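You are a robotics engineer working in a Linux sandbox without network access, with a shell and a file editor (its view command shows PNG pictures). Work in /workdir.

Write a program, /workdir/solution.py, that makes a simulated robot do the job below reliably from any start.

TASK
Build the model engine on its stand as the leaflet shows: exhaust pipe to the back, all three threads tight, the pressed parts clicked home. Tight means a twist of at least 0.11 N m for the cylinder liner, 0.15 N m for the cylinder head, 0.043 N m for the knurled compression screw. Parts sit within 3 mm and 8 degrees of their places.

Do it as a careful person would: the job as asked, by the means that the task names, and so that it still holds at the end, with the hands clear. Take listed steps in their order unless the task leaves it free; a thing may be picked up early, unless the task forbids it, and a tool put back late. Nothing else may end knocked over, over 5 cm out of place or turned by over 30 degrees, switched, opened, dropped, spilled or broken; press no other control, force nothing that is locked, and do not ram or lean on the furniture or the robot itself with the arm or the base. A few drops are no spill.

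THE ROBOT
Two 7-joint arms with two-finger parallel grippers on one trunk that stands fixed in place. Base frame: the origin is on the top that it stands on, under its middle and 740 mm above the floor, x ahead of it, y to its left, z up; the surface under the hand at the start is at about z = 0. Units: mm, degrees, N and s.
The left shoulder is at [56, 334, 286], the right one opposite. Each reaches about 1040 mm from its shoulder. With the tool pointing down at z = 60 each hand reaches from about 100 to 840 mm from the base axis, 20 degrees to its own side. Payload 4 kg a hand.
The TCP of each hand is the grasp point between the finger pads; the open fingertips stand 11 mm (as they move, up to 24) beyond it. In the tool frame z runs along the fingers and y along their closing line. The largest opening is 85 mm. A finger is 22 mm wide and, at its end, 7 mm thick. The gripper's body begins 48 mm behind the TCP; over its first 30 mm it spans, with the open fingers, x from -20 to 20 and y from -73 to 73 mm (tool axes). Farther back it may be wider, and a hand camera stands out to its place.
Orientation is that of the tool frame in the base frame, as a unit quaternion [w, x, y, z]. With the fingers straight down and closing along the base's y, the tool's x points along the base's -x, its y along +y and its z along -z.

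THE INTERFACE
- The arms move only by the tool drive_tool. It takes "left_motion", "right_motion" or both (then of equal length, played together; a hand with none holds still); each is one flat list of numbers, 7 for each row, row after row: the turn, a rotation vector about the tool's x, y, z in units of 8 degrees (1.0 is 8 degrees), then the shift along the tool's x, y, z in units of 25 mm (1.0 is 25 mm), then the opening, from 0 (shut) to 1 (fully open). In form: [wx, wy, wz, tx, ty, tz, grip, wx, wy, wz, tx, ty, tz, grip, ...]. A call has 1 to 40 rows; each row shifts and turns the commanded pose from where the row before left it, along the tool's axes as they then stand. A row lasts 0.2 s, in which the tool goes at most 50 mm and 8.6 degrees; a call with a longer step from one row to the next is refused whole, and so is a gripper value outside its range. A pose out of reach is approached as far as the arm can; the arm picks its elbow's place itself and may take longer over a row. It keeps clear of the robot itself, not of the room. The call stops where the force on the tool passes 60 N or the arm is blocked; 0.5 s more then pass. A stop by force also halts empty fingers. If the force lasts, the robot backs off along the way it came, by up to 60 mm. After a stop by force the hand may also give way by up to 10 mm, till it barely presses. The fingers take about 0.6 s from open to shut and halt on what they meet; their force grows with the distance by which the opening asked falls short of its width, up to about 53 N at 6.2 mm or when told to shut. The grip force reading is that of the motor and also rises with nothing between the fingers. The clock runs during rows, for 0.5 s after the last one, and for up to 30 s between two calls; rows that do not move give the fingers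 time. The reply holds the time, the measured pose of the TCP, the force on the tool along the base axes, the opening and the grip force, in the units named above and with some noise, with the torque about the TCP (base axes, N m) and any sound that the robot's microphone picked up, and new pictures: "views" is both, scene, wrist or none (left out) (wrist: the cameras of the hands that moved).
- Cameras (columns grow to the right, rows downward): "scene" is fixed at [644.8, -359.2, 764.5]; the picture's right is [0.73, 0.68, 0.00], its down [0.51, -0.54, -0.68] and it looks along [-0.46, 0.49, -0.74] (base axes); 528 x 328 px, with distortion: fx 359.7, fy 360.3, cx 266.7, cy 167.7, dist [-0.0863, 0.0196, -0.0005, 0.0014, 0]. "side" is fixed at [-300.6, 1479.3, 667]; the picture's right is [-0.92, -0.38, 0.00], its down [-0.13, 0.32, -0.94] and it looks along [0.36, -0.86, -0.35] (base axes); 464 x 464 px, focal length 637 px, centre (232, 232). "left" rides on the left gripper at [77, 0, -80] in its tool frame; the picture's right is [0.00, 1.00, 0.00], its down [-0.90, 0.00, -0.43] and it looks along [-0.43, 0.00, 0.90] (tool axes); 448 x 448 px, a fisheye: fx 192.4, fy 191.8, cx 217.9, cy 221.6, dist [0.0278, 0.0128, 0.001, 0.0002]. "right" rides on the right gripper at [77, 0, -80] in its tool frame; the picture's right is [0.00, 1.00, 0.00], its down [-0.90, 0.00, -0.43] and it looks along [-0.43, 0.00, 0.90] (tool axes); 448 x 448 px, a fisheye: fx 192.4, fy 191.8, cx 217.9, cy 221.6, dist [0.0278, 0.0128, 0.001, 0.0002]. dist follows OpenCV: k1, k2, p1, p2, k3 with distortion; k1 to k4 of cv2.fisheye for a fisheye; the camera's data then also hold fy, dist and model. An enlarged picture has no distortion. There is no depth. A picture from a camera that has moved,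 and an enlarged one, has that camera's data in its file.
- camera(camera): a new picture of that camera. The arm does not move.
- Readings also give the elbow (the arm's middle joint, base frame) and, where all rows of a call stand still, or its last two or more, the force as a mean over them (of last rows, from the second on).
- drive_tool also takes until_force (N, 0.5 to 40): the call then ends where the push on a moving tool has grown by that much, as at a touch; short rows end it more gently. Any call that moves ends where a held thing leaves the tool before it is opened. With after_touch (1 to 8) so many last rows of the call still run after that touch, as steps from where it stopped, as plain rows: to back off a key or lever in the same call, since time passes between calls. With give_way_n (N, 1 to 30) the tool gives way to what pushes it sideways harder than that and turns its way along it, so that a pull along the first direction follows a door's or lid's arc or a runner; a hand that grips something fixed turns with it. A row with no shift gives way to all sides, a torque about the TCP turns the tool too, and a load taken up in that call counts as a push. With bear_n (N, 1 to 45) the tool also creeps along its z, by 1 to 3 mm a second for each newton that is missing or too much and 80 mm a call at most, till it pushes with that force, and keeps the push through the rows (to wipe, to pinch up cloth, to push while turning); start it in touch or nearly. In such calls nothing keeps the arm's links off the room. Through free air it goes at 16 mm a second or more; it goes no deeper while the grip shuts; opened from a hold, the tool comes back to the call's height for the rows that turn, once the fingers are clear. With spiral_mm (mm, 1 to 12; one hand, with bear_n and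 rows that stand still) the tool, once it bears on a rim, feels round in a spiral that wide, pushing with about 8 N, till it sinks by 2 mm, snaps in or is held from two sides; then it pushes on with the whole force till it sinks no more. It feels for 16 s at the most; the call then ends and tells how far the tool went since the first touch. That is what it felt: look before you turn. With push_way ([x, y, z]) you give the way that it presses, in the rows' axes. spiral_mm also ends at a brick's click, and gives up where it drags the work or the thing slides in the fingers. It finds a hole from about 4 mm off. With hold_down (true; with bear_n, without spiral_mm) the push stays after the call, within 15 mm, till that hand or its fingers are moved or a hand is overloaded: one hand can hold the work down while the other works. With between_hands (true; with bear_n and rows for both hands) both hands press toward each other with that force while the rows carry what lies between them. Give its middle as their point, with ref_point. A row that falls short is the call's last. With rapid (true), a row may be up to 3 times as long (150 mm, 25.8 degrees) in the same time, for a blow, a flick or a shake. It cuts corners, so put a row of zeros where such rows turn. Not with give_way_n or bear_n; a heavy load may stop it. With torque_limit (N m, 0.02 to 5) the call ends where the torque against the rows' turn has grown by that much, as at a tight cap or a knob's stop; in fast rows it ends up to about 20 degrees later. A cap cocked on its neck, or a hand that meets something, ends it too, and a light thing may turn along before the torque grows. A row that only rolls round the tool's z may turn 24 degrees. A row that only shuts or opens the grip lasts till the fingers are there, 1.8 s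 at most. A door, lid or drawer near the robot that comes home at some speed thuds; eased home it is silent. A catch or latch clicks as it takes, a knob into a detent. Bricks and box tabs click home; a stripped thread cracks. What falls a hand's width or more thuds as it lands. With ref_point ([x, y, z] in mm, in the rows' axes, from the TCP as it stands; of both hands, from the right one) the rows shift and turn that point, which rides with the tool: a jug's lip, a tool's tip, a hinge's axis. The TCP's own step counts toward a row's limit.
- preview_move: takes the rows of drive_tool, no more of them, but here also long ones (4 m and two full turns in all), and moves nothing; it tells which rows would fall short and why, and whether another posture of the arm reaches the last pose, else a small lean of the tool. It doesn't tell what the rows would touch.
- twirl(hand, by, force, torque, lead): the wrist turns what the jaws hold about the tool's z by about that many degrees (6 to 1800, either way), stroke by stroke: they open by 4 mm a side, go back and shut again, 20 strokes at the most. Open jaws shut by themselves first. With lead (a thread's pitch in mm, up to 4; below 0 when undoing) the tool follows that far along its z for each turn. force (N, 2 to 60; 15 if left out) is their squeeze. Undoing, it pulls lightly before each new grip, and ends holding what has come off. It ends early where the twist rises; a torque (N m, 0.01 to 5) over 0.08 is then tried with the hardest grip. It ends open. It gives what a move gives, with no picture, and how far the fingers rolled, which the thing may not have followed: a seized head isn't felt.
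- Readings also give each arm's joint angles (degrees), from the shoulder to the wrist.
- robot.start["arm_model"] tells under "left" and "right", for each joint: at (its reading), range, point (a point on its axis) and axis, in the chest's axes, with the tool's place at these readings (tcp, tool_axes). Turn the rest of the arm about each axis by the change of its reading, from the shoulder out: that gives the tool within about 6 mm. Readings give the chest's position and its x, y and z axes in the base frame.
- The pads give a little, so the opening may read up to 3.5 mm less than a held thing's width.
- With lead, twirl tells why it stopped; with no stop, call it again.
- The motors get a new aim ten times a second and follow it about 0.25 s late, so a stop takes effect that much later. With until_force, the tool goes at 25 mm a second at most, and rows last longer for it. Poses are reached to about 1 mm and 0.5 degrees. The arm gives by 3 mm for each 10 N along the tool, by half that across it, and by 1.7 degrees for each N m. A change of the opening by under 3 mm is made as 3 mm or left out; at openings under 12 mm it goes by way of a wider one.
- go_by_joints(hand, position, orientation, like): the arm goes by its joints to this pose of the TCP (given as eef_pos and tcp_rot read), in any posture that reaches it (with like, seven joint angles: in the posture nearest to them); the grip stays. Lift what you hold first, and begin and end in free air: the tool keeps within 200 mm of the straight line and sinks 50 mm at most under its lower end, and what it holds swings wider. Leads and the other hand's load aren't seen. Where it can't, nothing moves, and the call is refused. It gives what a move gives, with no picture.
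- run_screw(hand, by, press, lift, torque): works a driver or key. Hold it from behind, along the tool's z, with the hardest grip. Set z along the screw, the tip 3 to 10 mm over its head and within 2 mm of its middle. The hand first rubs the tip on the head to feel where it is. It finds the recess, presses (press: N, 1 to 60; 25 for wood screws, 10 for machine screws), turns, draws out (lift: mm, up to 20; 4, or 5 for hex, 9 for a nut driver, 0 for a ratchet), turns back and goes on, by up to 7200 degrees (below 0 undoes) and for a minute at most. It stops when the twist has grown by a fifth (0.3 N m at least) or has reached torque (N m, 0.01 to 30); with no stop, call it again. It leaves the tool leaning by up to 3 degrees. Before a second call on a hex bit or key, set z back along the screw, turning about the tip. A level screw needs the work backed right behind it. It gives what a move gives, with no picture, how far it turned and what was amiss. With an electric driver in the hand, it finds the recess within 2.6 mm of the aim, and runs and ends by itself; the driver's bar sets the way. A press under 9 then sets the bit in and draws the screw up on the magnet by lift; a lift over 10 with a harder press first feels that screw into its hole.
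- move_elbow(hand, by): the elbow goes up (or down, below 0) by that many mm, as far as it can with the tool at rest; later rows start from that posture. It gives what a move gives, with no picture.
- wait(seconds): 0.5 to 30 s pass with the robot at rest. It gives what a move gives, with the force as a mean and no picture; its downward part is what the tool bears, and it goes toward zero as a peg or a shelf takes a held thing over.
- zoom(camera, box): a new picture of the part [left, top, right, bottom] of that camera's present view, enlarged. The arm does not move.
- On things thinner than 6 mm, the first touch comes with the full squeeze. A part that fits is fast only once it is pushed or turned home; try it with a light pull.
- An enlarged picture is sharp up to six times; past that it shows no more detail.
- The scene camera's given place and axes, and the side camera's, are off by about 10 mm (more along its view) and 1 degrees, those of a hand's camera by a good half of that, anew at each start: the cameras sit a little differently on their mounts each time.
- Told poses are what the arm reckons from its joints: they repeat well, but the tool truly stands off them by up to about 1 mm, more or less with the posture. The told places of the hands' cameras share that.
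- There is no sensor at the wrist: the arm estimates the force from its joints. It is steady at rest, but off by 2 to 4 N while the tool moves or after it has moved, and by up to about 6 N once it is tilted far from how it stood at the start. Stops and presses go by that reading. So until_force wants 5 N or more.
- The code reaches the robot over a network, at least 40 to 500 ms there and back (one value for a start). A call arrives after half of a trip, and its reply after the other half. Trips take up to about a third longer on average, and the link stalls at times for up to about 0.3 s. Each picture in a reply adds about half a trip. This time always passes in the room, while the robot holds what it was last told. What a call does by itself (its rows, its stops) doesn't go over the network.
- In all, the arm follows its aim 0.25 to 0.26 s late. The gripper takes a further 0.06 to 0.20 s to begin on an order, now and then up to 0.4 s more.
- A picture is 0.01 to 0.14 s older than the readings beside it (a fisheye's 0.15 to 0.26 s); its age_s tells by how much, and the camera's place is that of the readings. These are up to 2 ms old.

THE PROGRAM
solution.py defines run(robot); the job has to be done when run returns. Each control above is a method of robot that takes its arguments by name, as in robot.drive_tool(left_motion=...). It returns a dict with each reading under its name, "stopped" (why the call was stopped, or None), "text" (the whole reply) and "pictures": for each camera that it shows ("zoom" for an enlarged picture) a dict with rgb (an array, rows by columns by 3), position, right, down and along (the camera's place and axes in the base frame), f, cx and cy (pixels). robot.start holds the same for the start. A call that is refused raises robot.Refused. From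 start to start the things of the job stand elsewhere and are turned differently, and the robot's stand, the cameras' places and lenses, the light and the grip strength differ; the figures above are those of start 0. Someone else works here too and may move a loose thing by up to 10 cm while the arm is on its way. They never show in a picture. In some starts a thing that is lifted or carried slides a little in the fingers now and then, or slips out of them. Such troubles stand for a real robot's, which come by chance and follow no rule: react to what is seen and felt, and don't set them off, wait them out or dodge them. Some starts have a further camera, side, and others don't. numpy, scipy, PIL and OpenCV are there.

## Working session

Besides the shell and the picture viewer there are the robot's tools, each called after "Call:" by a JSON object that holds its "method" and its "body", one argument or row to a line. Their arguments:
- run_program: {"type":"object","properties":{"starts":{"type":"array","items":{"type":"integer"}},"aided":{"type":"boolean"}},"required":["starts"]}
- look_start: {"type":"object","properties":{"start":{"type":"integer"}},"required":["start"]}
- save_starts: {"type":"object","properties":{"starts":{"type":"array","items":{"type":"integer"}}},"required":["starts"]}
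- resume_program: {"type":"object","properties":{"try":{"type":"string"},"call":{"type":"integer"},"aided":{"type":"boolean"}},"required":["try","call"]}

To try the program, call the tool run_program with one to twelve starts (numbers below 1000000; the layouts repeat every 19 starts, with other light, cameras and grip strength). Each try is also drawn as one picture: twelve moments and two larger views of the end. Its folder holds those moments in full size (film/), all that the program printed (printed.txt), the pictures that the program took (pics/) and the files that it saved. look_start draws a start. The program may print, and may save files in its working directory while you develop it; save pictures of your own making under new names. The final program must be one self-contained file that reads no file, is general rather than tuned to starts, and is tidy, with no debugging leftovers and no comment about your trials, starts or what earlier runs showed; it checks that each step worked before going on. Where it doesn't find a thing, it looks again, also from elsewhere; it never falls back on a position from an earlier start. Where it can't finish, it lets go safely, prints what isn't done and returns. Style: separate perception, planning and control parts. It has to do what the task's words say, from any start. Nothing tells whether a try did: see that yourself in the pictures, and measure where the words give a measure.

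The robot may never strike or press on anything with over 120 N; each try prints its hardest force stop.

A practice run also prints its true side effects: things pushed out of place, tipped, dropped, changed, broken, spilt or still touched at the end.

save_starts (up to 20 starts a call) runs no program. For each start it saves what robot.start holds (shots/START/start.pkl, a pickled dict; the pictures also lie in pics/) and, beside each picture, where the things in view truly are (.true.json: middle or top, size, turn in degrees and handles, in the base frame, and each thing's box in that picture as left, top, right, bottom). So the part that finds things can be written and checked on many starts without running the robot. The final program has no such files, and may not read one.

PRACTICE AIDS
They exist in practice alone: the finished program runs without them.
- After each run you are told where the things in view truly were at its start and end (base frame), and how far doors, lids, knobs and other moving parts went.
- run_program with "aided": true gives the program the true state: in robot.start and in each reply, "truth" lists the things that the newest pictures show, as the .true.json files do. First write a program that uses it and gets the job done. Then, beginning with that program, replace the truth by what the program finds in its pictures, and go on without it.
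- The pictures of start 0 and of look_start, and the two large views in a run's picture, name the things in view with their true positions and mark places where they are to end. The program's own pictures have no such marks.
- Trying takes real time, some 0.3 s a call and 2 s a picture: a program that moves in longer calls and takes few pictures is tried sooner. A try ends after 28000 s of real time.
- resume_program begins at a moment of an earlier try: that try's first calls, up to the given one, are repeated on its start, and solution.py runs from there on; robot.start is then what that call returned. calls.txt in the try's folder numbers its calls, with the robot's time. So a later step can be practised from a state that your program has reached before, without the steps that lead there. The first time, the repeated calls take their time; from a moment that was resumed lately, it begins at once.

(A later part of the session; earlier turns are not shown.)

```bash
cd /workdir/dev; cat a_geom.py kin.py space.py view.py
```

```text
import copy

import cv2
import numpy as np
from scipy import ndimage
from scipy.optimize import least_squares
from scipy.spatial.transform import Rotation

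# ----------------------------------------------------------------------------
# Geometry (mm, degrees)
# ----------------------------------------------------------------------------

X, Y, Z = np.eye(3)
DOWN = np.diag([-1.0, 1.0, -1.0])


def unit(v):
    v = np.asarray(v, float)
    return v / np.maximum(np.linalg.norm(v, axis=-1, keepdims=True), 1e-12)


def turn(axis, degrees):
    return Rotation.from_rotvec(unit(axis) * np.radians(degrees)).as_matrix()


def from_rotvec(v):
    return Rotation.from_rotvec(v).as_matrix()


def to_rotvec(R):
    return Rotation.from_matrix(R).as_rotvec()


def from_quat(q):
    return Rotation.from_quat([q[1], q[2], q[3], q[0]]).as_matrix()


def to_quat(R):
    x, y, z, w = Rotation.from_matrix(R).as_quat()
    return [float(w), float(x), float(y), float(z)]


def angle_between(a, b):
    return float(np.degrees(np.arccos(np.clip(unit(a) @ unit(b), -1, 1))))


def wrap(degrees, period=360.0):
    return (degrees + period / 2) % period - period / 2


def heading(v):
    return float(np.degrees(np.arctan2(v[1], v[0])))


def frame_about(axis):
    """A rotation whose z is the given axis."""
    z = unit(axis)
    x = unit(np.cross(Y if abs(z[1]) < 0.9 else X, z))
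    return np.column_stack([x, np.cross(z, x), z])


def tool_frame(yaw, pitch=0.0):
    """Fingers down; a positive pitch swings them toward the camera's side."""
    return turn(Z, yaw) @ turn(Y, pitch) @ DOWN


class Chain:
    """Forward and inverse kinematics of one arm, for many postures at once."""

    def __init__(self, start, hand):
        model = start["arm_model"][hand]
        axes = np.array(start["chest axes"], float).T
        origin = np.array(start["chest position"], float)
        self.at = np.array(model["at"], float)
        self.low, self.high = np.array(model["range"], float).T
        self.points = np.array(model["point"], float) @ axes.T + origin
        self.axes = unit(np.array(model["axis"], float) @ axes.T)
        self.tcp = axes @ np.array(model["tcp"], float) + origin
        self.rot = axes @ np.array(model["tool_axes"], float).T
        self.base = self.points[0]
        self.spin = np.sign(self.axes[0][2])
        tip = self.forward(np.array([[0.0, 30, 0, 90, 0, 60, 0]]))[0][0] - self.base
        self.zero_heading = heading(tip)

    def forward(self, q):
        n = len(q)
        R = np.tile(np.eye(3), (n, 1, 1))
        t = np.zeros((n, 3))
        points, axes = np.empty((n, 7, 3)), np.empty((n, 7, 3))
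        for i in range(7):
            points[:, i] = R @ self.points[i] + t
            axes[:, i] = R @ self.axes[i]
            R = R @ from_rotvec(np.radians(q[:, i:i + 1] - self.at[i]) * self.axes[i])
            t = points[:, i] - R @ self.points[i]
        return R @ self.tcp + t, R @ self.rot, points, axes

    def refine(self, p, R, q, rounds=8):
        """Newton steps on all joints but the third, which sets the elbow's swing."""
        q = q.copy()
        free = [0, 1, 3, 4, 5, 6]
        for _ in range(rounds):
            tcp, rot, points, axes = self.forward(q)
            error = np.hstack([(p - tcp) / 300, to_rotvec(R @ rot.transpose(0, 2, 1))])
            J = np.concatenate([np.cross(axes, tcp[:, None] - points) / 300, axes], axis=2)[:, free]
            normal = J @ J.transpose(0, 2, 1) + 1e-3 * np.eye(6)
            step = np.linalg.solve(normal, J @ error[:, :, None])[:, :, 0]
            step *= np.minimum(1, 0.6 / (np.abs(step).max(axis=1, keepdims=True) + 1e-9))
            q[:, free] += np.degrees(step)
        return q, np.linalg.norm(error, axis=1) < 0.01

    def inverse(self, p, R, swing=0.0):
        """Elbow-up postures for tool poses, and whether each was found."""
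        n = len(p)
        wrist = p - R[:, :, 2] * np.linalg.norm(self.points[5] - self.tcp)
        reach = wrist - [self.base[0], self.base[1], self.points[1][2]]
        upper = np.linalg.norm(self.points[3] - self.points[1])
        fore = np.linalg.norm(self.points[5] - self.points[3])
        d = np.clip(np.linalg.norm(reach, axis=1), 1.0, upper + fore - 5)
        inner = np.arccos(np.clip((upper ** 2 + fore ** 2 - d ** 2) / (2 * upper * fore), -1, 1))
        lift = np.arccos(np.clip((upper ** 2 + d ** 2 - fore ** 2) / (2 * upper * d), -1, 1))
        q = np.zeros((n, 7))
        q[:, 0] = wrap(self.spin * (np.degrees(np.arctan2(reach[:, 1], reach[:, 0])) - self.zero_heading))
        q[:, 1] = np.degrees(np.arctan2(np.hypot(reach[:, 0], reach[:, 1]), reach[:, 2]) - lift)
        q[:, 2] = swing
        q[:, 3] = 180 - np.degrees(inner)
        q[:, 5] = 1.0
        _, _, _, axes = self.forward(q)
        _, rot, points, _ = self.forward(q * [1, 1, 1, 1, 0, 0, 0])
        along = rot[:, :, 2]
        q[:, 5] = np.degrees(np.arccos(np.clip(np.sum(along * R[:, :, 2], axis=1), -1, 1)))
        hinge = unit(np.cross(along, R[:, :, 2]))
        q[:, 4] = signed_angle(axes[:, 5], hinge, axes[:, 4])
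        _, rot, _, axes = self.forward(q)
        q[:, 6] = signed_angle(rot[:, :, 0], R[:, :, 0], axes[:, 6])
        q, found = self.refine(p, R, q)
        return wrap(q), found


def signed_angle(a, b, about):
    return np.degrees(np.arctan2(np.sum(np.cross(a, b) * about, axis=-1), np.sum(a * b, axis=-1)))


CAMERA_AT = np.array([77.0, 0.0, -80.0])
CAMERA_AXES = np.array([[0, -0.9026, -0.4305], [1, 0, 0], [0, -0.4305, 0.9026]])
FULL_OPENING = 85.0


def fingertip(width):
    """How far the fingertips stand beyond the TCP at this opening."""
    return min(24.0, 11.0 + np.sqrt(57.2 ** 2 - (width / 2 - 4.9) ** 2) - 43.1)


def hand_spheres(width):
    """Rows of x, y, z, radius in the tool frame that cover the hand and its camera."""
    tip, half = fingertip(width), width / 2
    rows = []
    for side in (-1, 1):
        for z in np.arange(tip - 0.5, tip - 38, -6.0):
            for x in (-10.5, -5, 0, 5, 10.5):
                rows += [(x, side * (half + y), z, 0.5) for y in (0.5, 7.0 + max(0, tip - z - 20) / 3)]
        elbow = 62 + width * 0.02
        for x in (-6, 6):
            rows += [(x, side * (half + 9), tip - 43, 9), (x, side * (half + 21), tip - 43, 9)]
            for t in (0.0, 0.33, 0.66, 1.0):
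                rows.append((x * 1.7, side * (half + 8 + t * (5 - half)), (tip - 47) * (1 - t) - 72 * t, 10))
                rows.append((x, side * ((half + 22) * (1 - t) + (elbow - 7) * t), (tip - 45) * (1 - t) - 84 * t, 10))
    rows += [(x, y, -58, 10) for x in (-10, 10) for y in (-22, 0, 22)]
    rows += [(0, 0, -100, 39), (0, 0, -125, 46), (0, 0, -155, 47)]
    rows += [(x, y, z, 15) for x, z in ((55, -104), (78, -92), (85, -103)) for y in (-6, 6)]
    rows += [(58, y, z, 20) for y in (-28, 0, 28) for z in (-138, -158)]
    rows += [(x, y, z, 10) for x in (-40, -56) for y in (-14, 14) for z in (-84, -104)]
    return np.array(rows, float)


def arm_spheres(points):
    """Spheres along the upper arm, forearm and wrist, from joint points (..., 7, 3)."""
    t = np.linspace(0, 1, 7)[:, None]
    links = [points[..., None, a, :] * (1 - t) + points[..., None, b, :] * t for a, b in ((1, 3), (3, 5), (5, 6))]
    return np.concatenate(links, axis=-2)


ARM_RADIUS = 52.0


class Box:
    def __init__(self, centre, size, rot=None):
        self.centre, self.half = np.array(centre, float), np.array(size, float) / 2
        self.rot = np.eye(3) if rot is None else rot

    def distance(self, points):
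        d = np.abs((points - self.centre) @ self.rot) - self.half
        return np.linalg.norm(np.maximum(d, 0), axis=-1) + np.minimum(d.max(axis=-1), 0)


class Cylinder:
    def __init__(self, start, end, radius):
        start, end = np.array(start, float), np.array(end, float)
        self.centre, self.axis = (start + end) / 2, unit(end - start)
        self.half, self.radius = np.linalg.norm(end - start) / 2, radius

    def distance(self, points):
        v = points - self.centre
        along = v @ self.axis
        a = np.abs(along) - self.half
        r = np.sqrt(np.maximum(np.sum(v * v, axis=-1) - along ** 2, 0)) - self.radius
        return np.hypot(np.maximum(a, 0), np.maximum(r, 0)) + np.minimum(np.maximum(a, r), 0)


def distance_to(solids, points):
    """The distance of each point from the nearest solid, as far as that is under 100 mm."""
    nearest = np.full(points.shape[:-1], 100.0)
    low, high = points.reshape(-1, 3).min(axis=0), points.reshape(-1, 3).max(axis=0)
    for solid in solids:
        if solid.distance((low + high) / 2) < np.linalg.norm(high - low) / 2 + 100:
            nearest = np.minimum(nearest, solid.distance(points))
    return nearest


# ----------------------------------------------------------------------------
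# Perception: pictures, edges and the fitting of shapes to them
# ----------------------------------------------------------------------------

class View:
    """An enlarged picture with its camera; the hand's mount correction is applied on use."""

    BINS = 8

    def __init__(self, picture, hand):
        self.rgb, self.hand = picture["rgb"], hand
        self.told_place = np.array(picture["position"], float)
        self.told_axes = np.column_stack([picture["right"], picture["down"], picture["along"]])
        self.f, self.centre = float(picture["f"]), np.array([picture["cx"], picture["cy"]], float) - 0.5
        self.size = np.array(self.rgb.shape[1::-1])
        self.p, self.R, self.width = hand.p.copy(), hand.R.copy(), hand.width
        self.blockers = []
        self._gradient = self._edge_distance = None
        self._support = {}

    def camera(self):
        shift, spin = self.hand.mount
        return self.told_place + self.told_axes @ shift, self.told_axes @ spin

    @property
    def place(self):
        return self.camera()[0]

    def project(self, points):
        place, axes = self.camera()
        v = (points - place) @ axes
        return v[..., :2] / np.maximum(v[..., 2:], 1.0) * self.f + self.centre

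    def rays(self, pixels):
        flat = (np.asarray(pixels, float) - self.centre) / self.f
        return np.concatenate([flat, np.ones(flat.shape[:-1] + (1,))], axis=-1) @ self.camera()[1].T

    def on_plane(self, pixels, height):
        rays, place = self.rays(pixels), self.place
        return place + rays * ((height - place[2]) / np.minimum(rays[..., 2:], -1e-3))

    def scale(self, point):
        """Pixels for each millimetre at this point."""
        place, axes = self.camera()
        return self.f / max((point - place) @ axes[:, 2], 1.0)

    def inside(self, pixels, border=3):
        return ((pixels > border) & (pixels < self.size - 1 - border)).all(axis=-1)

    def gradient(self):
        """The colour gradient's structure tensor, as three planes."""
        if self._gradient is None:
            image = cv2.GaussianBlur(np.log(self.rgb.astype(np.float32) + 22), (0, 0), 1.1)
            gx, gy = (cv2.Sobel(image, cv2.CV_32F, *order, scale=1 / 8) for order in ((1, 0), (0, 1)))
            self._gradient = np.dstack([(gx * gx).sum(2), (gx * gy).sum(2), (gy * gy).sum(2)])
        return self._gradient

    def edge_distance(self):
        """For faint and for clear edges of each direction, the distance to the nearest one."""
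        if self._edge_distance is None:
            xx, xy, yy = self.gradient().transpose(2, 0, 1)
            strength = np.sqrt((xx + yy + np.hypot(xx - yy, 2 * xy)) / 2)
            angle = 0.5 * np.arctan2(2 * xy, xx - yy)
            v, u = np.indices(strength.shape, dtype=np.float32)
            du, dv = np.cos(angle), np.sin(angle)
            ridge = np.ones(strength.shape, bool)
            for side in (-1, 1):
                ridge &= strength >= cv2.remap(strength, u + side * du, v + side * dv, cv2.INTER_LINEAR)
            floor = max(0.014, 3.2 * float(np.median(strength)))
            maps = np.empty((2, self.BINS) + strength.shape, np.float32)
            for level, least in enumerate((floor, max(0.06, 2 * floor))):
                edges = ridge & (strength > least)
                count, labels, stats, _ = cv2.connectedComponentsWithStats(edges.astype(np.uint8))
                edges &= stats[labels, cv2.CC_STAT_AREA] >= 8
                for b in range(self.BINS):
                    near = np.abs(wrap(np.degrees(angle) - b * 180 / self.BINS, 180)) < 21
                    maps[level, b] = cv2.distanceTransform((~(edges & near)).astype(np.uint8), cv2.DIST_L2, 3)
            self._edge_distance = maps
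        return self._edge_distance

    def trace(self, points, tangents):
        """Where edge points show: their pixels, their normals and which are in sight."""
        pixels = self.project(points)
        along = self.project(points + 0.1 * tangents) - pixels
        normals = unit(along[:, ::-1] * [1, -1])
        seen = self.inside(pixels)
        if self.blockers and seen.any():
            rays = self.place - points
            steps = points[:, None] + unit(rays)[:, None] * np.arange(2.0, 110, 2.5)[:, None]
            seen &= distance_to(self.blockers, steps).min(axis=1) > 0
        length = np.linalg.norm(along, axis=1) * 10 / self.scale(points.mean(axis=0))
        return pixels, normals, seen * length

    def lift(self, points, normals):
        """How far each edge point moves along its normal in the picture, for each millimetre in space."""
        place, axes = self.camera()
        v = (points - place) @ axes
        inward = -np.sum(normals * v[:, :2], axis=1) / v[:, 2]
        return np.column_stack([normals, inward]) @ axes.T * (self.f / v[:, 2:])

    def support(self, pixels, normals, offsets, blur):
        """From 0 to 1, how well the picture bears out edges at these pixels, for each offset."""
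        level = round(2 * np.log2(blur))
        if level not in self._support:
            faint, clear = np.exp(-0.5 * np.minimum(self.edge_distance() / 2 ** (level / 2), 8) ** 2)
            self._support[level] = 0.6 * faint + 0.4 * clear
        bins = np.round(np.arctan2(normals[:, 1], normals[:, 0]) / np.pi * self.BINS).astype(int) % self.BINS
        u, v = (np.clip(np.round(pixels[:, i]).astype(np.int32) + np.round(offsets[:, i:i + 1]).astype(np.int32),
                        0, self.size[i] - 1) for i in (0, 1))
        return self._support[level].take((bins * self.size[1] + v) * self.size[0] + u)

    def snap(self, pixels, normals, reach):
        """The likeliest edge along each normal: its pixel and a weight."""
        offsets = np.arange(-np.ceil(2.5 * reach) - 1, np.ceil(2.5 * reach) + 1.1, 1.0)
        samples = (pixels[:, None] + normals[:, None] * offsets[:, None]).astype(np.float32)
        xx, xy, yy = cv2.remap(self.gradient(), samples, None, cv2.INTER_LINEAR).transpose(2, 0, 1)
        nx, ny = normals[:, :1], normals[:, 1:]
        across = np.maximum(xx * nx * nx + 2 * xy * nx * ny + yy * ny * ny, 0)
        g = np.sqrt(across)
        before, here, after = g[:, :-2], g[:, 1:-1], g[:, 2:]
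        peak = (here >= before) & (here > after) & (across > 0.75 * (xx + yy))[:, 1:-1] & (here > 0.012)
        weight = here / (here + 0.06)
        best = np.argmax(peak * weight * np.exp(-0.5 * (offsets[1:-1] / reach) ** 2), axis=1)
        pick = np.arange(len(pixels)), best
        fine = 0.5 * (before[pick] - after[pick]) / np.minimum(before[pick] - 2 * here[pick] + after[pick], -1e-9)
        return pixels + normals * (offsets[1:-1][best] + np.clip(fine, -1, 1))[:, None], (peak * weight)[pick]


def circle(radius, height, centre=(0.0, 0.0), spacing=1.2):
    angle = np.linspace(0, 2 * np.pi, max(12, int(2 * np.pi * radius / spacing)), endpoint=False)
    cos, sin, zero = np.cos(angle), np.sin(angle), np.zeros(len(angle))
    return np.column_stack([centre[0] + radius * cos, centre[1] + radius * sin, zero + height]), \
        np.column_stack([-sin, cos, zero])


def segment(a, b, spacing=1.2):
    a, b = np.array(a, float), np.array(b, float)
    count = max(1, int(round(np.linalg.norm(b - a) / spacing)))
    return a + (np.arange(count)[:, None] + 0.5) / count * (b - a), np.tile(unit(b - a), (count, 1))


def joined(pieces):
    return np.vstack([piece[0] for piece in pieces]), np.vstack([piece[1] for piece in pieces])
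```

```bash
cd /workdir/dev; cat shape.py parts.py
```

```text
class Shape:
    """A turned part. The profile's corners are (radius, height over the foot, how plainly the rim shows),
    from the inside over the foot and up the outside; a rod may stand out along the part's x."""

    CELL = 0.2

    def __init__(self, profile, rod=None):
        self.profile, self.rod = np.array(profile, float), rod
        self.radius, self.length = self.profile[:, :2].max(axis=0)
        self.reach = max(np.hypot(self.radius, self.length / 2), rod[1] if rod else 0)
        corners = np.vstack([self.profile[:, :2], self.profile[::-1, :2] * [-1, 1]]) + [self.radius + 1, 1]
        grid = np.zeros((int((self.length + 2) / self.CELL), int((2 * self.radius + 2) / self.CELL)), np.uint8)
        for half in np.split(corners, 2):
            cv2.fillPoly(grid, [np.round(half / self.CELL * 16).astype(np.int32)], 1, shift=4)
        self.grid = cv2.erode(grid, np.ones((3, 3), np.uint8)).astype(bool)
        self.drums = [(max(a[0], b[0]), a[1], b[1]) for a, b in zip(self.profile, self.profile[1:]) if b[1] > a[1]]
        rims = [(circle(r, h, spacing=self.reach / 14), plain) for r, h, plain in self.profile if plain > 0]
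        self.rims = *joined([rim for rim, _ in rims]), np.concatenate([[plain] * len(rim[0]) for rim, plain in rims])

    def contains(self, points):
        row = ((points[..., 2] + 1) / self.CELL + 0.5).astype(int)
        column = ((np.hypot(points[..., 0], points[..., 1]) + self.radius + 1) / self.CELL + 0.5).astype(int)
        return self.grid[np.clip(row, 0, len(self.grid) - 1), np.minimum(column, self.grid.shape[1] - 1)]

    def outlines(self, eye):
        """The lines along which the sides turn away from an eye in the part's frame."""
        across, bearing = np.hypot(eye[0], eye[1]) + 1e-6, np.arctan2(eye[1], eye[0])
        lines = []
        for (r0, h0, _), (r1, h1, _) in zip(self.profile[:-1], self.profile[1:]):
            if h1 - h0 > 2:
                cosine = (r0 + (r1 - r0) / (h1 - h0) * (eye[2] - h0)) / across
                for side in ((-1, 1) if abs(cosine) < 1 else ()):
                    angle = bearing + side * np.arccos(cosine)
                    out = np.array([np.cos(angle), np.sin(angle), 0])
                    lines.append(segment(r0 * out + h0 * Z, r1 * out + h1 * Z, self.reach / 14))
        return lines

    def rod_outlines(self, eye):
        start, end, radius, height = self.rod
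        out = radius * unit(np.cross(X, eye - height * Z))
        lines = [segment(start * X + height * Z + side * out, end * X + height * Z + side * out, self.reach / 25)
                 for side in (-1, 1)]
        for x in (start, end):
            points, tangents = circle(radius, x, spacing=self.reach / 14)
            lines.append((points[:, [2, 0, 1]] + height * Z, tangents[:, [2, 0, 1]]))
        return lines

    def edges(self, eye, with_rod=True):
        """Points, tangents and weights of the edges that the part itself does not hide."""
        lines = self.outlines(eye) + (self.rod_outlines(eye) if self.rod and with_rod else [])
        points, tangents = joined([self.rims] + lines)
        weights = np.append(self.rims[2], np.ones(len(points) - len(self.rims[2])))
        steps = 0.6 * (3.4 * self.reach) ** np.linspace(0, 1, 22)
        shown = ~self.contains(points[:, None] + unit(eye - points)[:, None] * steps[:, None]).any(axis=1)
        return points[shown], tangents[shown], weights[shown]


class Pose:
    """Where a part's middle is and how the part is turned; its z leads from the foot to the top."""

    def __init__(self, shape, centre, rot):
        self.shape, self.centre, self.rot = shape, np.array(centre, float), np.array(rot, float)
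        self.score = self.fit = 0.0

    @property
    def axis(self):
        return self.rot[:, 2]

    @property
    def foot(self):
        return self.at(0)

    @property
    def tilt(self):
        return angle_between(self.axis, Z)

    def at(self, height):
        return self.centre + self.axis * (height - self.shape.length / 2)

    def moved(self, step):
        return Pose(self.shape, self.centre + step[:3], from_rotvec(step[3:]) @ self.rot)

    def carried(self, p, R):
        """This pose, given in a frame at p and R, in the frame around that one."""
        return Pose(self.shape, p + R @ self.centre, R @ self.rot)

    def seen_from(self, p, R):
        return Pose(self.shape, (self.centre - p) @ R, R.T @ self.rot)

    def solids(self):
        solids = [Cylinder(self.at(low), self.at(high), radius) for radius, low, high in self.shape.drums]
        if self.shape.rod:
            start, end, radius, height = self.shape.rod
            solids.append(Cylinder(*(self.at(height) + x * self.rot[:, 0] for x in (start, end)), radius))
        return solids

    def bottom(self):
        """The height of the part's lowest point."""
        lean = np.sqrt(max(0.0, 1 - self.axis[2] ** 2))
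        return min(self.at(height)[2] - radius * lean for radius, height, _ in self.shape.profile)

    def edges(self, view, with_rod=True):
        points, tangents, weights = self.shape.edges((view.place - self.foot) @ self.rot, with_rod)
        return points @ self.rot.T + self.foot, tangents @ self.rot.T, weights


def sphere_directions(count):
    height = np.linspace(1, -1, count)
    angle = np.arange(count) * np.pi * (3 - np.sqrt(5))
    return np.column_stack([np.sqrt(1 - height ** 2) * np.cos(angle), np.sqrt(1 - height ** 2) * np.sin(angle), height])


def square_grid(reach, step):
    line = np.arange(-(reach // step), reach // step + 1) * step
    return np.stack(np.meshgrid(line, line), axis=-1).reshape(-1, 2)


EDGE_BY_CHANCE = 0.3


def slide(pose, views, reach, step, with_rod=False):
    """Slides the part's outline over each picture and moves the part to where the best places meet."""
    offsets = square_grid(reach, step)
    normal, pull, score = 0.02 * np.eye(3), 0.02 * pose.centre, 0.0
    for view in views:
        points, tangents, weights = pose.edges(view, with_rod)
        pixels, normals, seen = view.trace(points, tangents)
        scale = view.scale(pose.centre)
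        scores = (view.support(pixels, normals, offsets * scale, step * scale * 0.6) - EDGE_BY_CHANCE) @ (weights * seen)
        ray = unit(view.rays(view.project(pose.centre) + offsets[scores.argmax()] * scale))
        across = np.eye(3) - np.outer(ray, ray)
        normal, pull, score = normal + across, pull + across @ view.place, score + scores.max()
    found = Pose(pose.shape, np.linalg.solve(normal, pull), pose.rot)
    found.score = score
    return found


def rate(pose, views, with_rod=True):
    """Sets how much of the part's edges the pictures bear out, in sum (score) and on average (fit)."""
    borne = total = 0.0
    for view in views:
        points, tangents, weights = pose.edges(view, with_rod)
        pixels, normals, seen = view.trace(points, tangents)
        blur = max(1.0, 0.3 * view.scale(pose.centre))
        borne += view.support(pixels, normals, np.zeros((1, 2)), blur)[0] @ (weights * seen)
        total += weights @ seen
    pose.score, pose.fit = borne - EDGE_BY_CHANCE * total, borne / max(total, 1.0)
    return pose


def refine(pose, views, reaches=(1.5, 1.0, 0.7, 0.5, 0.35, 0.3), with_rod=True, prior=None):
    """Draws the part's edges onto those of the pictures. A prior is a pose and its 6 x 6 stiffness."""
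    for reach in reaches:
        rows, errors, trust = [], [], []
        for view in views:
            points, tangents, weights = pose.edges(view, with_rod)
            pixels, normals, seen = view.trace(points, tangents)
            scale = view.scale(pose.centre)
            found, strength = view.snap(pixels, normals, max(1.0, reach * scale))
            error = np.sum((found - pixels) * normals, axis=1) / scale
            push = view.lift(points, normals) / scale
            rows.append(np.hstack([push, np.cross(points - pose.centre, push)]))
            errors.append(error)
            trust.append(weights * seen * strength / (1 + (error / reach) ** 2))
        J, error, weight = np.vstack(rows), np.concatenate(errors), np.concatenate(trust)
        normal, pull = J.T @ (J * weight[:, None]) + np.diag([0.1] * 3 + [10.0] * 3), J.T @ (weight * error)
        if prior:
            expected, stiffness = prior
            normal = normal + stiffness
            pull = pull + stiffness @ np.append(expected.centre - pose.centre, np.cross(pose.axis, expected.axis))
        pose = pose.moved(np.linalg.solve(normal, pull))
    return rate(pose, views, with_rod)


def find_rod(pose, views):
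    """Turns the part about its axis until its rod matches the pictures."""
    turned = [rate(Pose(pose.shape, pose.centre, pose.rot @ turn(Z, angle)), views) for angle in range(0, 360, 3)]
    return refine(max(turned, key=lambda p: p.score), views, (0.7, 0.5, 0.35, 0.3))


def search(shape, near, views, reach=12.0):
    """The pose of a part that lies near a point, turned any way."""
    step = max(1.2, shape.reach / 12)
    rough = [slide(Pose(shape, near, frame_about(axis)), views, reach, step) for axis in sphere_directions(260)]
    picked = []
    for pose in sorted(rough, key=lambda p: -p.score):
        if len(picked) < 5 and all(angle_between(pose.axis, other.axis) > 22 for other in picked):
            picked.append(pose)
    picked += [rough[0], rough[-1]]
    picked += [Pose(shape, pose.centre, pose.rot @ turn(X, 180)) for pose in picked[:3]]
    fitted = [refine(slide(pose, views, 3 * step, step * 0.6), views, with_rod=False) for pose in picked]
    best = max(fitted, key=lambda p: p.score)
    best = max(best, refine(Pose(shape, best.centre, best.rot @ turn(X, 180)), views, with_rod=False), key=lambda p: p.score)
    best.rivals = fitted
    return find_rod(best, views) if shape.rod else best


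# ----------------------------------------------------------------------------
# The kit: its parts and the stand
# ----------------------------------------------------------------------------

class Part:
    """A part of the kit. The pads may hold it between the heights of the band; for fitting it,
    the fingertips come down to the hold. A part with no top and no foot is even."""

    def __init__(self, name, shape, width, band, hold, squeeze=7.0, even=False):
        self.name, self.shape, self.width, self.band = name, shape, width, band
        self.hold, self.squeeze, self.even = hold, squeeze, even


LINER = Part("cylinder liner", Shape([
    (10.3, 0, .7), (12.4, 0, 1), (12.4, 6, .3), (18.4, 6, .7), (18.4, 10.1, .7), (12.6, 10.1, .5), (12.6, 44.2, .7),
    (12.6, 51.8, 1), (11.1, 51.8, .5)]), 25.2, (16, 50), 30)
RING = Part("exhaust ring", Shape([
    (13.3, 1.1, .4), (14.1, 0, .7), (20.8, 0, 1), (20.8, 12, 1), (14.1, 12, .7), (13.3, 10.9, .4)],
    rod=(15, 46, 4.5, 6)), 41.6, (0, 12), 3, even=True)
JACKET = Part("finned jacket", Shape([
    (13.1, 1.1, .5), (14, 0, .7), (22, 0, 1), (22, 21.8, 1), (14, 21.8, .7), (13.1, 20.7, .5)]),
    44, (0, 22), 5, even=True)
PISTON = Part("contra piston", Shape([
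    (0, 0, 0), (9.4, 0, .3), (10.5, .9, .7), (10.5, 14.1, .7), (9.6, 15.1, 1), (0, 15.1, 0)]),
    21, (1, 14), 9, even=True)
HEAD = Part("cylinder head", Shape([
    (3.4, 10, 0), (12.9, 10, 0), (12.9, 1, .5), (14, 0, .7), (20.9, 0, 1), (21, 20.2, .2), (20.7, 22.8, 1),
    (4.3, 22.8, .8), (3.4, 21.8, .8)]), 42, (0, 23), 6)
SCREW = Part("compression screw", Shape([
    (0, 0, 0), (3, 0, .7), (3, 16, 0), (8.1, 16, .3), (8.1, 27.8, 1), (0, 27.8, 0)],
    rod=(-15, 15, 1.2, 23.8)), 16.2, (16, 28), 18)
VENTURI = Part("venturi", Shape([
    (0, 0, 0), (4.1, 0, .5), (4.85, .6, .7), (4.85, 8, .5), (7.9, 8.1, 1), (7.9, 25.7, .7), (7.5, 25.9, .6),
    (4.4, 23.5, .6), (4.4, 15, 0), (0, 15, 0)]), 15.8, (8, 26), 13)
FILTER = Part("air filter", Shape([
    (0, 7, 0), (8.4, 7, .7), (8.4, .6, .4), (8.9, 0, .4), (11.9, 0, 1), (12, 6.8, 1), (12, 18.2, .4), (10, 22.1, 1),
    (0, 22.1, 0)]), 24, (0, 18), 4, squeeze=3.0)
TANK = Part("fuel tank", Shape([
    (0, 0, 0), (20, 0, 1), (20, 42.8, .3), (17.1, 47.7, .7), (8, 48, .3), (8, 57, .4), (7.2, 57.8, .5), (0, 57.8, 0)]),
    40, (0, 43), 23, squeeze=3.0)
CAP = Part("tank cap", Shape([
    (0, 9, 0), (8.3, 9, .5), (8.3, .8, .5), (9.1, 0, .5), (11.2, 0, .4), (11.5, .7, .7), (11.5, 8.1, .6),
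    (11.5, 13.1, .7), (10.6, 14.3, .7), (0, 14.3, 0)]), 23, (0, 13), 3, squeeze=3.0)
KIT = (LINER, RING, JACKET, PISTON, HEAD, SCREW, VENTURI, FILTER, TANK, CAP)


class Stand:
    """The stand with the crankcase. Its origin is under the plate's middle, x leads to the back
    and y to the propeller shaft."""

    BORE, INTAKE, CRADLE = np.array([[0, 10.3, 68.4], [0, 58.3, 60.1], [0, -64.2, 26.2]])
    PLATE = 12.6

    def __init__(self, origin, yaw):
        self.origin, self.yaw, self.rot = np.array(origin, float), yaw, turn(Z, yaw)

    def at(self, point):
        return self.origin + np.asarray(point, float) @ self.rot.T

    def edges(self):
        corners = np.array([[-1, -1], [1, -1], [1, 1], [-1, 1], [-1, -1]]) * [48.7, 98.4]
        lines = [segment([*a, self.PLATE], [*b, self.PLATE], 3.5) for a, b in zip(corners, corners[1:])]
        for (x, y, z), radii in ((self.BORE, (17.3, 13.9)), (self.INTAKE, (8.4, 5.6)), (self.CRADLE, (24.0, 20.5)),
                                 (self.BORE + 18.5 * Z, (9.2,))):
            lines += [circle(radius, z, (x, y), 1.7) for radius in radii]
        for x, y, z in ((32.9, 25.1, 35.8), (32.2, 17.6, 39.6)):
            for side in (-1, 1):
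                lines.append(segment([side * x, 10.4 - y, z], [side * x, 10.4 + y, z], 2))
                lines += [segment([side * x, 10.4 + end, z], [side * (x - 10), 10.4 + end, z], 1.4) for end in (-y, y)]
        points, tangents = joined(lines)
        return self.at(points), tangents @ self.rot.T

    def solids(self):
        posts = [Cylinder(self.at(top * [1, 1, 0]), self.at(top), radius) for top, radius in
                 ((self.BORE, 19), (self.BORE + 20 * Z, 10), (self.INTAKE, 9), (self.CRADLE, 24.5))]
        return posts + [Box(self.at([0, 0, 6.5]), [100, 200, 13], self.rot), Box(self.at([0, 10, 21]), [68, 52, 42], self.rot),
                        Cylinder(self.at([0, -16, 38]), self.at([0, 33, 38]), 21),
                        Cylinder(self.at([0, 33, 38]), self.at([0, 110, 38]), 15),
                        Cylinder(self.at([0, 58, 49]), self.at([46, 58, 49]), 5)]


def calibrate(hand, views, stand):
    """Finds the stand and the true seat of the hand's camera together. Returns the stand and how well it fits."""
    def state(x):
        hand.mount = x[:3], from_rotvec(np.radians(x[3:6]))
        return Stand(stand.origin + x[6:9], stand.yaw + x[9])

    def errors(x):
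        points = state(x).edges()[0]
        gaps = [np.sum((view.project(points) - found) * normals, axis=1) * weight
                for view, (found, normals, weight) in zip(views, matches)]
        return np.concatenate(gaps + [x * [.2, .2, .15, 2, 2, 2, .05, .05, .3, .3]])

    x, offsets = np.zeros(10), square_grid(40, 2)
    for reach, sliding in ((2.5, True), (2.5, True), (2.5, False), (2, False), (1.5, False), (1.2, False)):
        points, tangents = state(x).edges()
        matches = []
        for view in views:
            pixels, normals, seen = view.trace(points, tangents)
            if sliding:
                pixels = pixels + offsets[np.argmax(view.support(pixels, normals, offsets, 2.0) @ seen)]
            found, strength = view.snap(pixels, normals, reach)
            matches.append((found, normals, np.sqrt(strength) * (seen > 0)))
        x = least_squares(errors, x, loss="soft_l1" if sliding else "cauchy", f_scale=0.5 * reach, max_nfev=12).x
    stand = state(x)
    return stand, min(stand_fit(stand, view) for view in views)


def stand_fit(stand, view):
    pixels, normals, seen = view.trace(*stand.edges())
    return float(view.support(pixels, normals, np.zeros((1, 2)), 1.5)[0] @ seen / max(seen.sum(), 1.0))
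```

```bash
cd /workdir/dev; cat scene.py plan.py plan2.py grip.py
```

```text
class Scene:
    """What is known of the table: fixed things, the stand and where the parts are."""

    def __init__(self, start):
        self.fixed = {"table": Box([300, 0, -50], [3000, 3000, 100]), "mast foot": Cylinder([0, 0, 0], [0, 0, 65], 55),
                      "mast clamp": Box([-15, 0, 62], [180, 60, 125]), "mast": Cylinder([0, 0, 100], [-200, 0, 1000], 22)}
        for hand in ("left", "right"):
            base = Chain(start, hand).base * [1, 1, 0]
            self.fixed[hand] = Cylinder(base, base + 330 * Z, 55)
        self.stand = self.board = None
        self.poses, self.rough = {}, {}

    def solids(self, without=()):
        solids = [solid for name, solid in self.fixed.items() if name not in without]
        if self.stand:
            solids += self.stand.solids()
        for part in KIT:
            if part in without:
                continue
            if part in self.poses:
                solids += self.poses[part].solids()
            elif part in self.rough:
                reach = part.shape.reach
                solids.append(Cylinder(self.rough[part] - reach * Z, self.rough[part] + reach * Z, reach + 3))
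        return solids

    def columns_near(self, base):
        return ("left" if base[1] > 0 else "right",)

    def place_of(self, part):
        return self.poses[part].centre if part in self.poses else self.rough.get(part)

    def free_spots(self, part, near):
        """Places on the board with room around them, the handiest first."""
        board = self.board
        grid = square_grid(max(board.half), 15.0)
        grid = grid[(np.abs(grid) < board.half[:2] - 32).all(axis=1)]
        spots = board.centre + np.column_stack([grid, np.full(len(grid), board.half[2])]) @ board.rot.T
        room = distance_to(self.solids((part, "table", "board")), spots + 10 * Z)
        cost = np.linalg.norm(spots - near, axis=1) / 250 + 90 / room.clip(1, 85)
        for hand in ("left", "right"):
            cost += np.maximum(0, 290 - self.fixed[hand].distance(spots)) / 60
        chosen = []
        for i in np.argsort(cost):
            if room[i] > part.shape.reach + 8 and all(np.linalg.norm(spots[i] - spot) > 55 for spot in chosen):
                chosen.append(spots[i])
        return chosen


class NoWay(Exception):
    """A step that could not be done."""


class Lost(NoWay):
    """The part is not where it was expected, or not in the hand."""


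class Planner:
    """Finds postures and ways for one arm that keep clear of the scene and the other arm."""

    def __init__(self, chain, scene):
        self.chain, self.scene = chain, scene
        self.other = None

    def postures(self, p, R):
        """For each tool pose the best posture, and its cost (inf where there is none)."""
        best, best_cost = np.zeros((len(p), 7)), np.full(len(p), np.inf)
        for swing in (0.0, 30.0, -30.0):
            todo = np.flatnonzero(best_cost > 0.6)
            if not len(todo):
                break
            q, found = self.chain.inverse(p[todo], R[todo], swing)
            room = np.minimum(q - self.chain.low, self.chain.high - q)
            cost = abs(swing) / 100 + np.sum(np.maximum(0, 1 - room / 20) ** 2, axis=1)
            cost += np.maximum(0, 1 - np.abs(q[:, 5]) / 30) ** 2 + np.maximum(0, 1 - q[:, 3] / 35) ** 2
            cost[~found | (room.min(axis=1) < 4)] = np.inf
            better = cost < best_cost[todo]
            best[todo[better]], best_cost[todo[better]] = q[better], cost[better]
        return best, best_cost

    def solids(self, without=()):
        return self.scene.solids(without) + (self.other.solids() if self.other else [])

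    def hand_room(self, p, R, spheres, without=()):
        """The least distance of the hand's spheres from the scene, for each tool pose."""
        points = np.einsum("nij,mj->nmi", R, spheres[:, :3]) + p[:, None]
        return (distance_to(self.solids(without), points) - spheres[:, 3]).min(axis=1)

    def arm_room(self, q):
        """The least distance of the links from the scene, and of the forearm from its own column."""
        tcp, rot, joints, _ = self.chain.forward(q)
        links = arm_spheres(joints)[:, 2:]
        room = distance_to(self.solids(self.scene.columns_near(self.chain.base)), links).min(axis=1) - ARM_RADIUS
        column = Cylinder(self.chain.base * [1, 1, 0], self.chain.points[1] + 50 * Z, 60)
        return np.minimum(room, column.distance(links[:, 9:]).min(axis=1) - ARM_RADIUS)

    def room(self, q, spheres, without=()):
        tcp, rot, _, _ = self.chain.forward(q)
        return np.minimum(self.hand_room(tcp, rot, spheres, without), self.arm_room(q))

    def is_free(self, a, b, spheres, without, margin):
        """Whether the straight way between two postures keeps its distance."""
        q = a + np.linspace(0, 1, 3 + int(np.abs(b - a).max() / 3))[:, None] * (b - a)
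        room = self.room(q, spheres, without)
        tcp = self.chain.forward(q)[0]
        moved = np.radians(np.abs(b - a).max()) * 120 * np.linspace(0, 1, len(q))
        from_start = np.maximum(np.linalg.norm(tcp - tcp[0], axis=1), moved)
        from_end = np.maximum(np.linalg.norm(tcp - tcp[-1], axis=1), moved[::-1])
        need = np.minimum(margin, np.minimum(room[0] - 3 + from_start / 10, room[-1] - 3 + from_end / 10))
        return bool((room >= need).all())

    def raised(self, q, height):
        tcp, rot, _, _ = self.chain.forward(q[None])
        tcp[0, 2] = max(tcp[0, 2], height)
        higher, found = self.chain.refine(tcp, rot, q[None], 12)
        inside = (higher > self.chain.low + 2).all() and (higher < self.chain.high - 2).all()
        return higher[0] if found[0] and inside else None

    def route(self, a, b, spheres, without=()):
        """Postures to pass through on the way from a to b."""
        options = [[b]]
        for height in (200, 280, 360):
            up, down = self.raised(a, height), self.raised(b, height)
            options += [[up, b], [down, b], [up, down, b]]
            for via in (a, (a + b) / 2, b):
                options.append([up, np.array([via[0], 10, 0, 85, 0, 80, via[6]]), down, b])
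        for margin in (25, 12, 6):
            for stops in options:
                if all(q is not None for q in stops):
                    legs = [(u, v) for u, v in zip([a] + stops, stops) if np.abs(u - v).max() > 0.01]
                    if all(self.is_free(u, v, spheres, without, margin) for u, v in legs):
                        return [q for u, v in legs for q in self.subdivide(u, v)]
        stops = self.explore(a, b, spheres, without)
        return [q for u, v in zip(stops, stops[1:]) for q in self.subdivide(u, v)]

    def explore(self, a, b, spheres, without):
        """Grows a tree of free ways from either end until the two can be joined."""
        random = np.random.default_rng(0)
        trees = [[[a]], [[b]]]
        for attempt in range(400):
            own, other = trees[attempt % 2], trees[1 - attempt % 2]
            aim = (a + b) / 2 + random.normal(0, 1, 7) * [30, 25, 25, 25, 60, 40, 60] - [0, 20, 0, 10, 0, 0, 0]
            way = min(own, key=lambda way: np.linalg.norm(way[-1] - aim))
            q = np.clip(way[-1] + (aim - way[-1]) * random.uniform(0.15, 0.8), self.chain.low + 5, self.chain.high - 5)
            if self.is_free(way[-1], q, spheres, without, 8):
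                own.append(way + [q])
                rest = min(other, key=lambda way: np.linalg.norm(way[-1] - q))
                if self.is_free(q, rest[-1], spheres, without, 8):
                    return (own[-1] + rest[::-1])[::1 - 2 * (attempt % 2)]
        raise NoWay("no free way for the arm")

    def subdivide(self, a, b):
        """Splits a leg until each piece keeps the tool near its straight line."""
        t = np.linspace(0, 1, 9)[:, None]
        tcp = self.chain.forward(a + t * (b - a))[0]
        stray = np.linalg.norm(tcp - (tcp[0] + t * (tcp[-1] - tcp[0])), axis=1).max()
        if stray < 70 and tcp[:, 2].min() > min(tcp[0, 2], tcp[-1, 2]) - 25:
            return [b]
        return self.subdivide(a, (a + b) / 2) + self.subdivide((a + b) / 2, b)


def choose_view(hand, target, distance, toward, without=(), spread=14.0):
    """A posture that puts the hand's camera near the given direction from a target, looking at it."""
    planner, side = hand.planner, frame_about(toward)
    leans = [np.zeros(3)] + [side @ [np.cos(a), np.sin(a), 0] * np.radians(spread) for a in np.radians([0, 90, 180, 270])]
    poses, costs = [], []
    for lean in leans:
        for reach in (distance, distance * 1.3):
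            place = target + unit(unit(toward) + lean) * reach
            for yaw in range(0, 360, 30):
                for pitch in (-20, 0, 20):
                    R = tool_frame(yaw, pitch)
                    ray = unit((target - place) @ R @ CAMERA_AXES)
                    if ray[2] > 0.82 and ray[1] < 0.02:
                        poses.append((place - R @ CAMERA_AT, R))
                        costs.append(np.linalg.norm(lean) * 3 + reach / distance * 2 + 2 * (1 - ray[2]))
    p, R = np.array([pose[0] for pose in poses]), np.array([pose[1] for pose in poses])
    q, cost = planner.postures(p, R)
    cost += np.array(costs) + np.abs(q - hand.q).max(axis=1) / 200
    order = [i for i in np.argsort(cost) if np.isfinite(cost[i])]
    for first in range(0, len(order), 12):
        batch = order[first:first + 12]
        free = planner.room(q[batch], hand.spheres(), without) > 20
        if free.any():
            return q[batch[int(np.argmax(free))]]
    return None


# ----------------------------------------------------------------------------
# Planning: grips and places to set a part down
# ----------------------------------------------------------------------------

HOVER = 60.0
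PAD_HALF_WIDTH, PAD_LENGTH = 11.0, 34.0


class Grip:
    """A tool pose that takes a part. The lean is the angle between the tool and the part's axis."""

    def __init__(self, part, pose, p, R, lean, cost):
        self.part, self.pose, self.p, self.R, self.lean, self.cost = part, pose, p, R, lean, cost
        self.held = pose.seen_from(p, R)
        self.hand = self.opening = self.posture = None


def tool_for(held, goal):
    """The tool pose that brings a part, held so, to the goal."""
    R = goal.rot @ held.rot.T
    return goal.centre - R @ held.centre, R


def load_spheres(held):
    """Spheres that cover a part in the hand."""
    angle = np.radians(np.arange(0, 360, 30))
    around = np.column_stack([np.cos(angle), np.sin(angle), 0 * angle]) @ held.rot.T
    points = [held.at(height) + (radius - 1) * around for radius, low, high in held.shape.drums if high - low > 2
              for height in np.linspace(low + 1, high - 1, 2 + int((high - low) / 14))]
    rows = [np.column_stack([np.vstack(points), np.ones(12 * len(points))])]
    if held.shape.rod:
        start, end, radius, height = held.shape.rod
        rows += [[*(held.at(height) + x * held.rot[:, 0]), radius] for x in np.linspace(start, end, 6)]
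    return np.vstack(rows)


def azimuths(part, pose):
    """Frames about the part's axis, one for each closing line that is worth a try."""
    if part.shape.rod:
        return [pose.rot @ turn(Z, angle) for angle in (0, 180, 15, -15, 165, -165)]
    base = turn(Z, heading(pose.axis)) @ turn(Y, pose.tilt)
    frames = [base @ turn(Z, angle) for angle in range(0, 360, 15)]
    return [frame for frame in frames if abs(frame[2, 1]) < 0.45]


def straight_grips(part, pose):
    """Grips along the part's axis, from its top."""
    grips = []
    for extra in (0, 3, 6):
        if part.hold + extra <= part.band[1] - 4 and pose.tilt < 58:
            p = pose.at(part.hold + extra + fingertip(part.width))
            grips += [Grip(part, pose, p, frame @ DOWN, 0.0, extra / 6 + abs(frame[2, 1]))
                      for frame in azimuths(part, pose)]
    return grips


def pad_places(part, lean):
    """Places of the part's middle between the pads, as tool x and z, and how surely each holds it."""
    x, z = square_grid(30, 1.0).T
    z = z + fingertip(part.width) - 10
    along = np.array([np.sin(np.radians(lean)), -np.cos(np.radians(lean))])
    heights = np.arange(part.band[0] + 0.25, part.band[1], 0.5) - part.shape.length / 2
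    lengths = []
    for off in (-1.8, 1.8):
        u = x[:, None] + heights * along[0] - off * along[1]
        v = fingertip(part.width) - (z[:, None] + heights * along[1] + off * along[0])
        lengths.append(0.5 * np.sum((np.abs(u) < PAD_HALF_WIDTH) & (v > 0) & (v < PAD_LENGTH), axis=1))
    sureness = np.minimum(np.minimum(*lengths), 16.0) - 0.03 * np.hypot(x, z - fingertip(part.width) + 6)
    lowest = (fingertip(part.width) - z) * along[1] - x * along[0] - PAD_HALF_WIDTH * abs(along[0]) + part.shape.length / 2
    for radius, _, high in part.shape.drums:
        if radius > part.width / 2 + 1:
            sureness[lowest - PAD_LENGTH * max(0, along[1]) < high + 3] = 0
    return np.column_stack([x, 0 * x, z])[sureness > 3], sureness[sureness > 3]


def tip_heights(part, places, R, middle_height):
    """How high the fingertips' lowest corner is when the part's middle is at that height."""
    corners = np.array([[x, y * (part.width / 2 + 10), fingertip(part.width)] for x in (-11, 11) for y in (-1, 1)])
    return middle_height + (corners @ R[2]).min() - places @ R[2]


def turning_grips(part, pose, lying):
    """Grips with which the part can be set down standing, or else lying, on a flat top."""
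    grips = []
    rest_height = part.shape.radius if lying else part.shape.length / 2
    for lean in range(-150, 151, 5):
        pitch = rest_pitch(lean, lying)
        frames = [frame @ turn(Y, lean) @ DOWN for frame in azimuths(part, pose)]
        frames = [R for R in frames if R[2, 2] < -0.48 and R[2, 0] > -0.75]
        if not frames or not -48 <= pitch <= 61:
            continue
        places, sureness = pad_places(part, lean)
        spare = tip_heights(part, places, tool_frame(0, pitch), rest_height)
        for R in frames:
            room = np.minimum(spare, tip_heights(part, places, R, pose.centre[2] - pose.bottom()))
            for least in (2.0, 4.0, 8.0):
                if (room >= least).any():
                    best = np.argmax(np.where(room >= least, sureness, -1))
                    cost = 6 / sureness[best] + 1 / least + 2 * abs(R[2, 1]) + (pitch / 90) ** 2 + (1 + R[2, 2]) * 0.8
                    grips.append(Grip(part, pose, pose.centre - R @ places[best], R, lean, cost))
    return grips


def rest_pitch(lean, lying):
    return lean - np.copysign(90, lean) if lying else lean


def reachable(hand, p, R, spheres, without, least, rises=(0.0, 12.0, 30.0, HOVER)):
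    """For tool poses that are come to from above: the postures over them, and their costs (inf if barred)."""
    planner = hand.planner
    room = np.min([planner.hand_room(p + rise * Z, R, spheres, without) for rise in rises], axis=0)
    cost, above = np.full(len(p), np.inf), np.zeros((len(p), 7))
    free = np.flatnonzero(room >= least)
    if len(free):
        q, strain = planner.postures(p[free], R[free])
        above[free], found = hand.chain.refine(p[free] + rises[-1] * Z, R[free], q)
        inside = ((above[free] > hand.chain.low + 4) & (above[free] < hand.chain.high - 4)).all(axis=1)
        clear = np.minimum(planner.arm_room(q), planner.arm_room(above[free])) > 12
        wide = np.min([planner.hand_room(p[free] + rise * Z, R[free], spheres[spheres[:, 2] < -20], without)
                       for rise in (rises[0], rises[-1])], axis=0)
        cost[free] = np.where(found & inside & clear & (wide > 4), strain + 0.8 / room[free].clip(0.5) + 5 / wide.clip(1), np.inf)
    return above, cost


def feasible(grips, hand, limit=160):
    """Those of the grips that the hand can take, the best first."""
    found = []
    grips = sorted(grips, key=lambda grip: grip.cost)
    for first in range(0, len(grips), limit):
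        batch = grips[first:first + limit]
        part, own = batch[0].part, batch[0].pose.solids()
        p, R = np.array([grip.p for grip in batch]), np.array([grip.R for grip in batch])
        shut = hand_spheres(part.width + 2)
        barred = (distance_to(own, np.einsum("nij,mj->nmi", R, shut[:, :3]) + p[:, None]) - shut[:, 3]).min(axis=1) < 0
        for play, penalty in ((14, 0.0), (7, 0.4)):
            todo = np.flatnonzero(~barred)
            if not len(todo):
                break
            spheres = np.vstack([hand_spheres(part.width), hand_spheres(part.width + play)])
            above, cost = reachable(hand, p[todo], R[todo], spheres, (part,), 1.2)
            for i, posture, extra in zip(todo, above, cost):
                if np.isfinite(extra):
                    grip = copy.copy(batch[i])
                    grip.hand, grip.opening, grip.posture = hand, part.width + play, posture
                    grip.cost += extra + penalty
                    found.append(grip)
                    barred[i] = True
        if len(found) >= 12:
            break
    return sorted(found, key=lambda grip: grip.cost)


def goal_costs(hand, part, held, goals, without):
    """For poses that a held part might be brought to: the postures over them and their costs."""
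    tools = [tool_for(held, goal) for goal in goals]
    p, R = np.array([tool[0] for tool in tools]), np.array([tool[1] for tool in tools])
    spheres = np.vstack([hand_spheres(part.width), hand_spheres(part.width + 9)])
    above, cost = reachable(hand, p, R, spheres, without, 0.8)
    return above, cost + (above[:, 6] / 200) ** 2


def best_goal(hand, part, held, goals, without, extra=0.0):
    above, cost = goal_costs(hand, part, held, goals, without)
    best = int(np.argmin(cost + extra))
    return goals[best], above[best], (cost + extra)[best]


def onward_costs(hands, part, goals):
    """How well a part that was laid down in each of these poses could then be stood up."""
    grips = sorted(turning_grips(part, goals[0], False), key=lambda grip: grip.cost)
    samples = [next((grip for grip in grips if grip.lean * side > 0), None) for side in (-1, 1)]
    return np.min([goal_costs(hand, part, grip.held, goals, (part,))[1] for hand in hands for grip in samples if grip], axis=0)


def rest_poses(held, spot, lying):
    """The poses, one for each heading of the hand, in which a held part rests on a spot."""
    lean = np.degrees(np.arctan2(held.axis[0], -held.axis[2]))
    height = held.shape.radius if lying else held.shape.length / 2
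    poses = []
    for yaw in range(0, 360, 20):
        rot = tool_frame(yaw, rest_pitch(lean, lying)) @ held.rot
        poses.append(Pose(held.shape, spot + height * Z, rot))
    return poses
```

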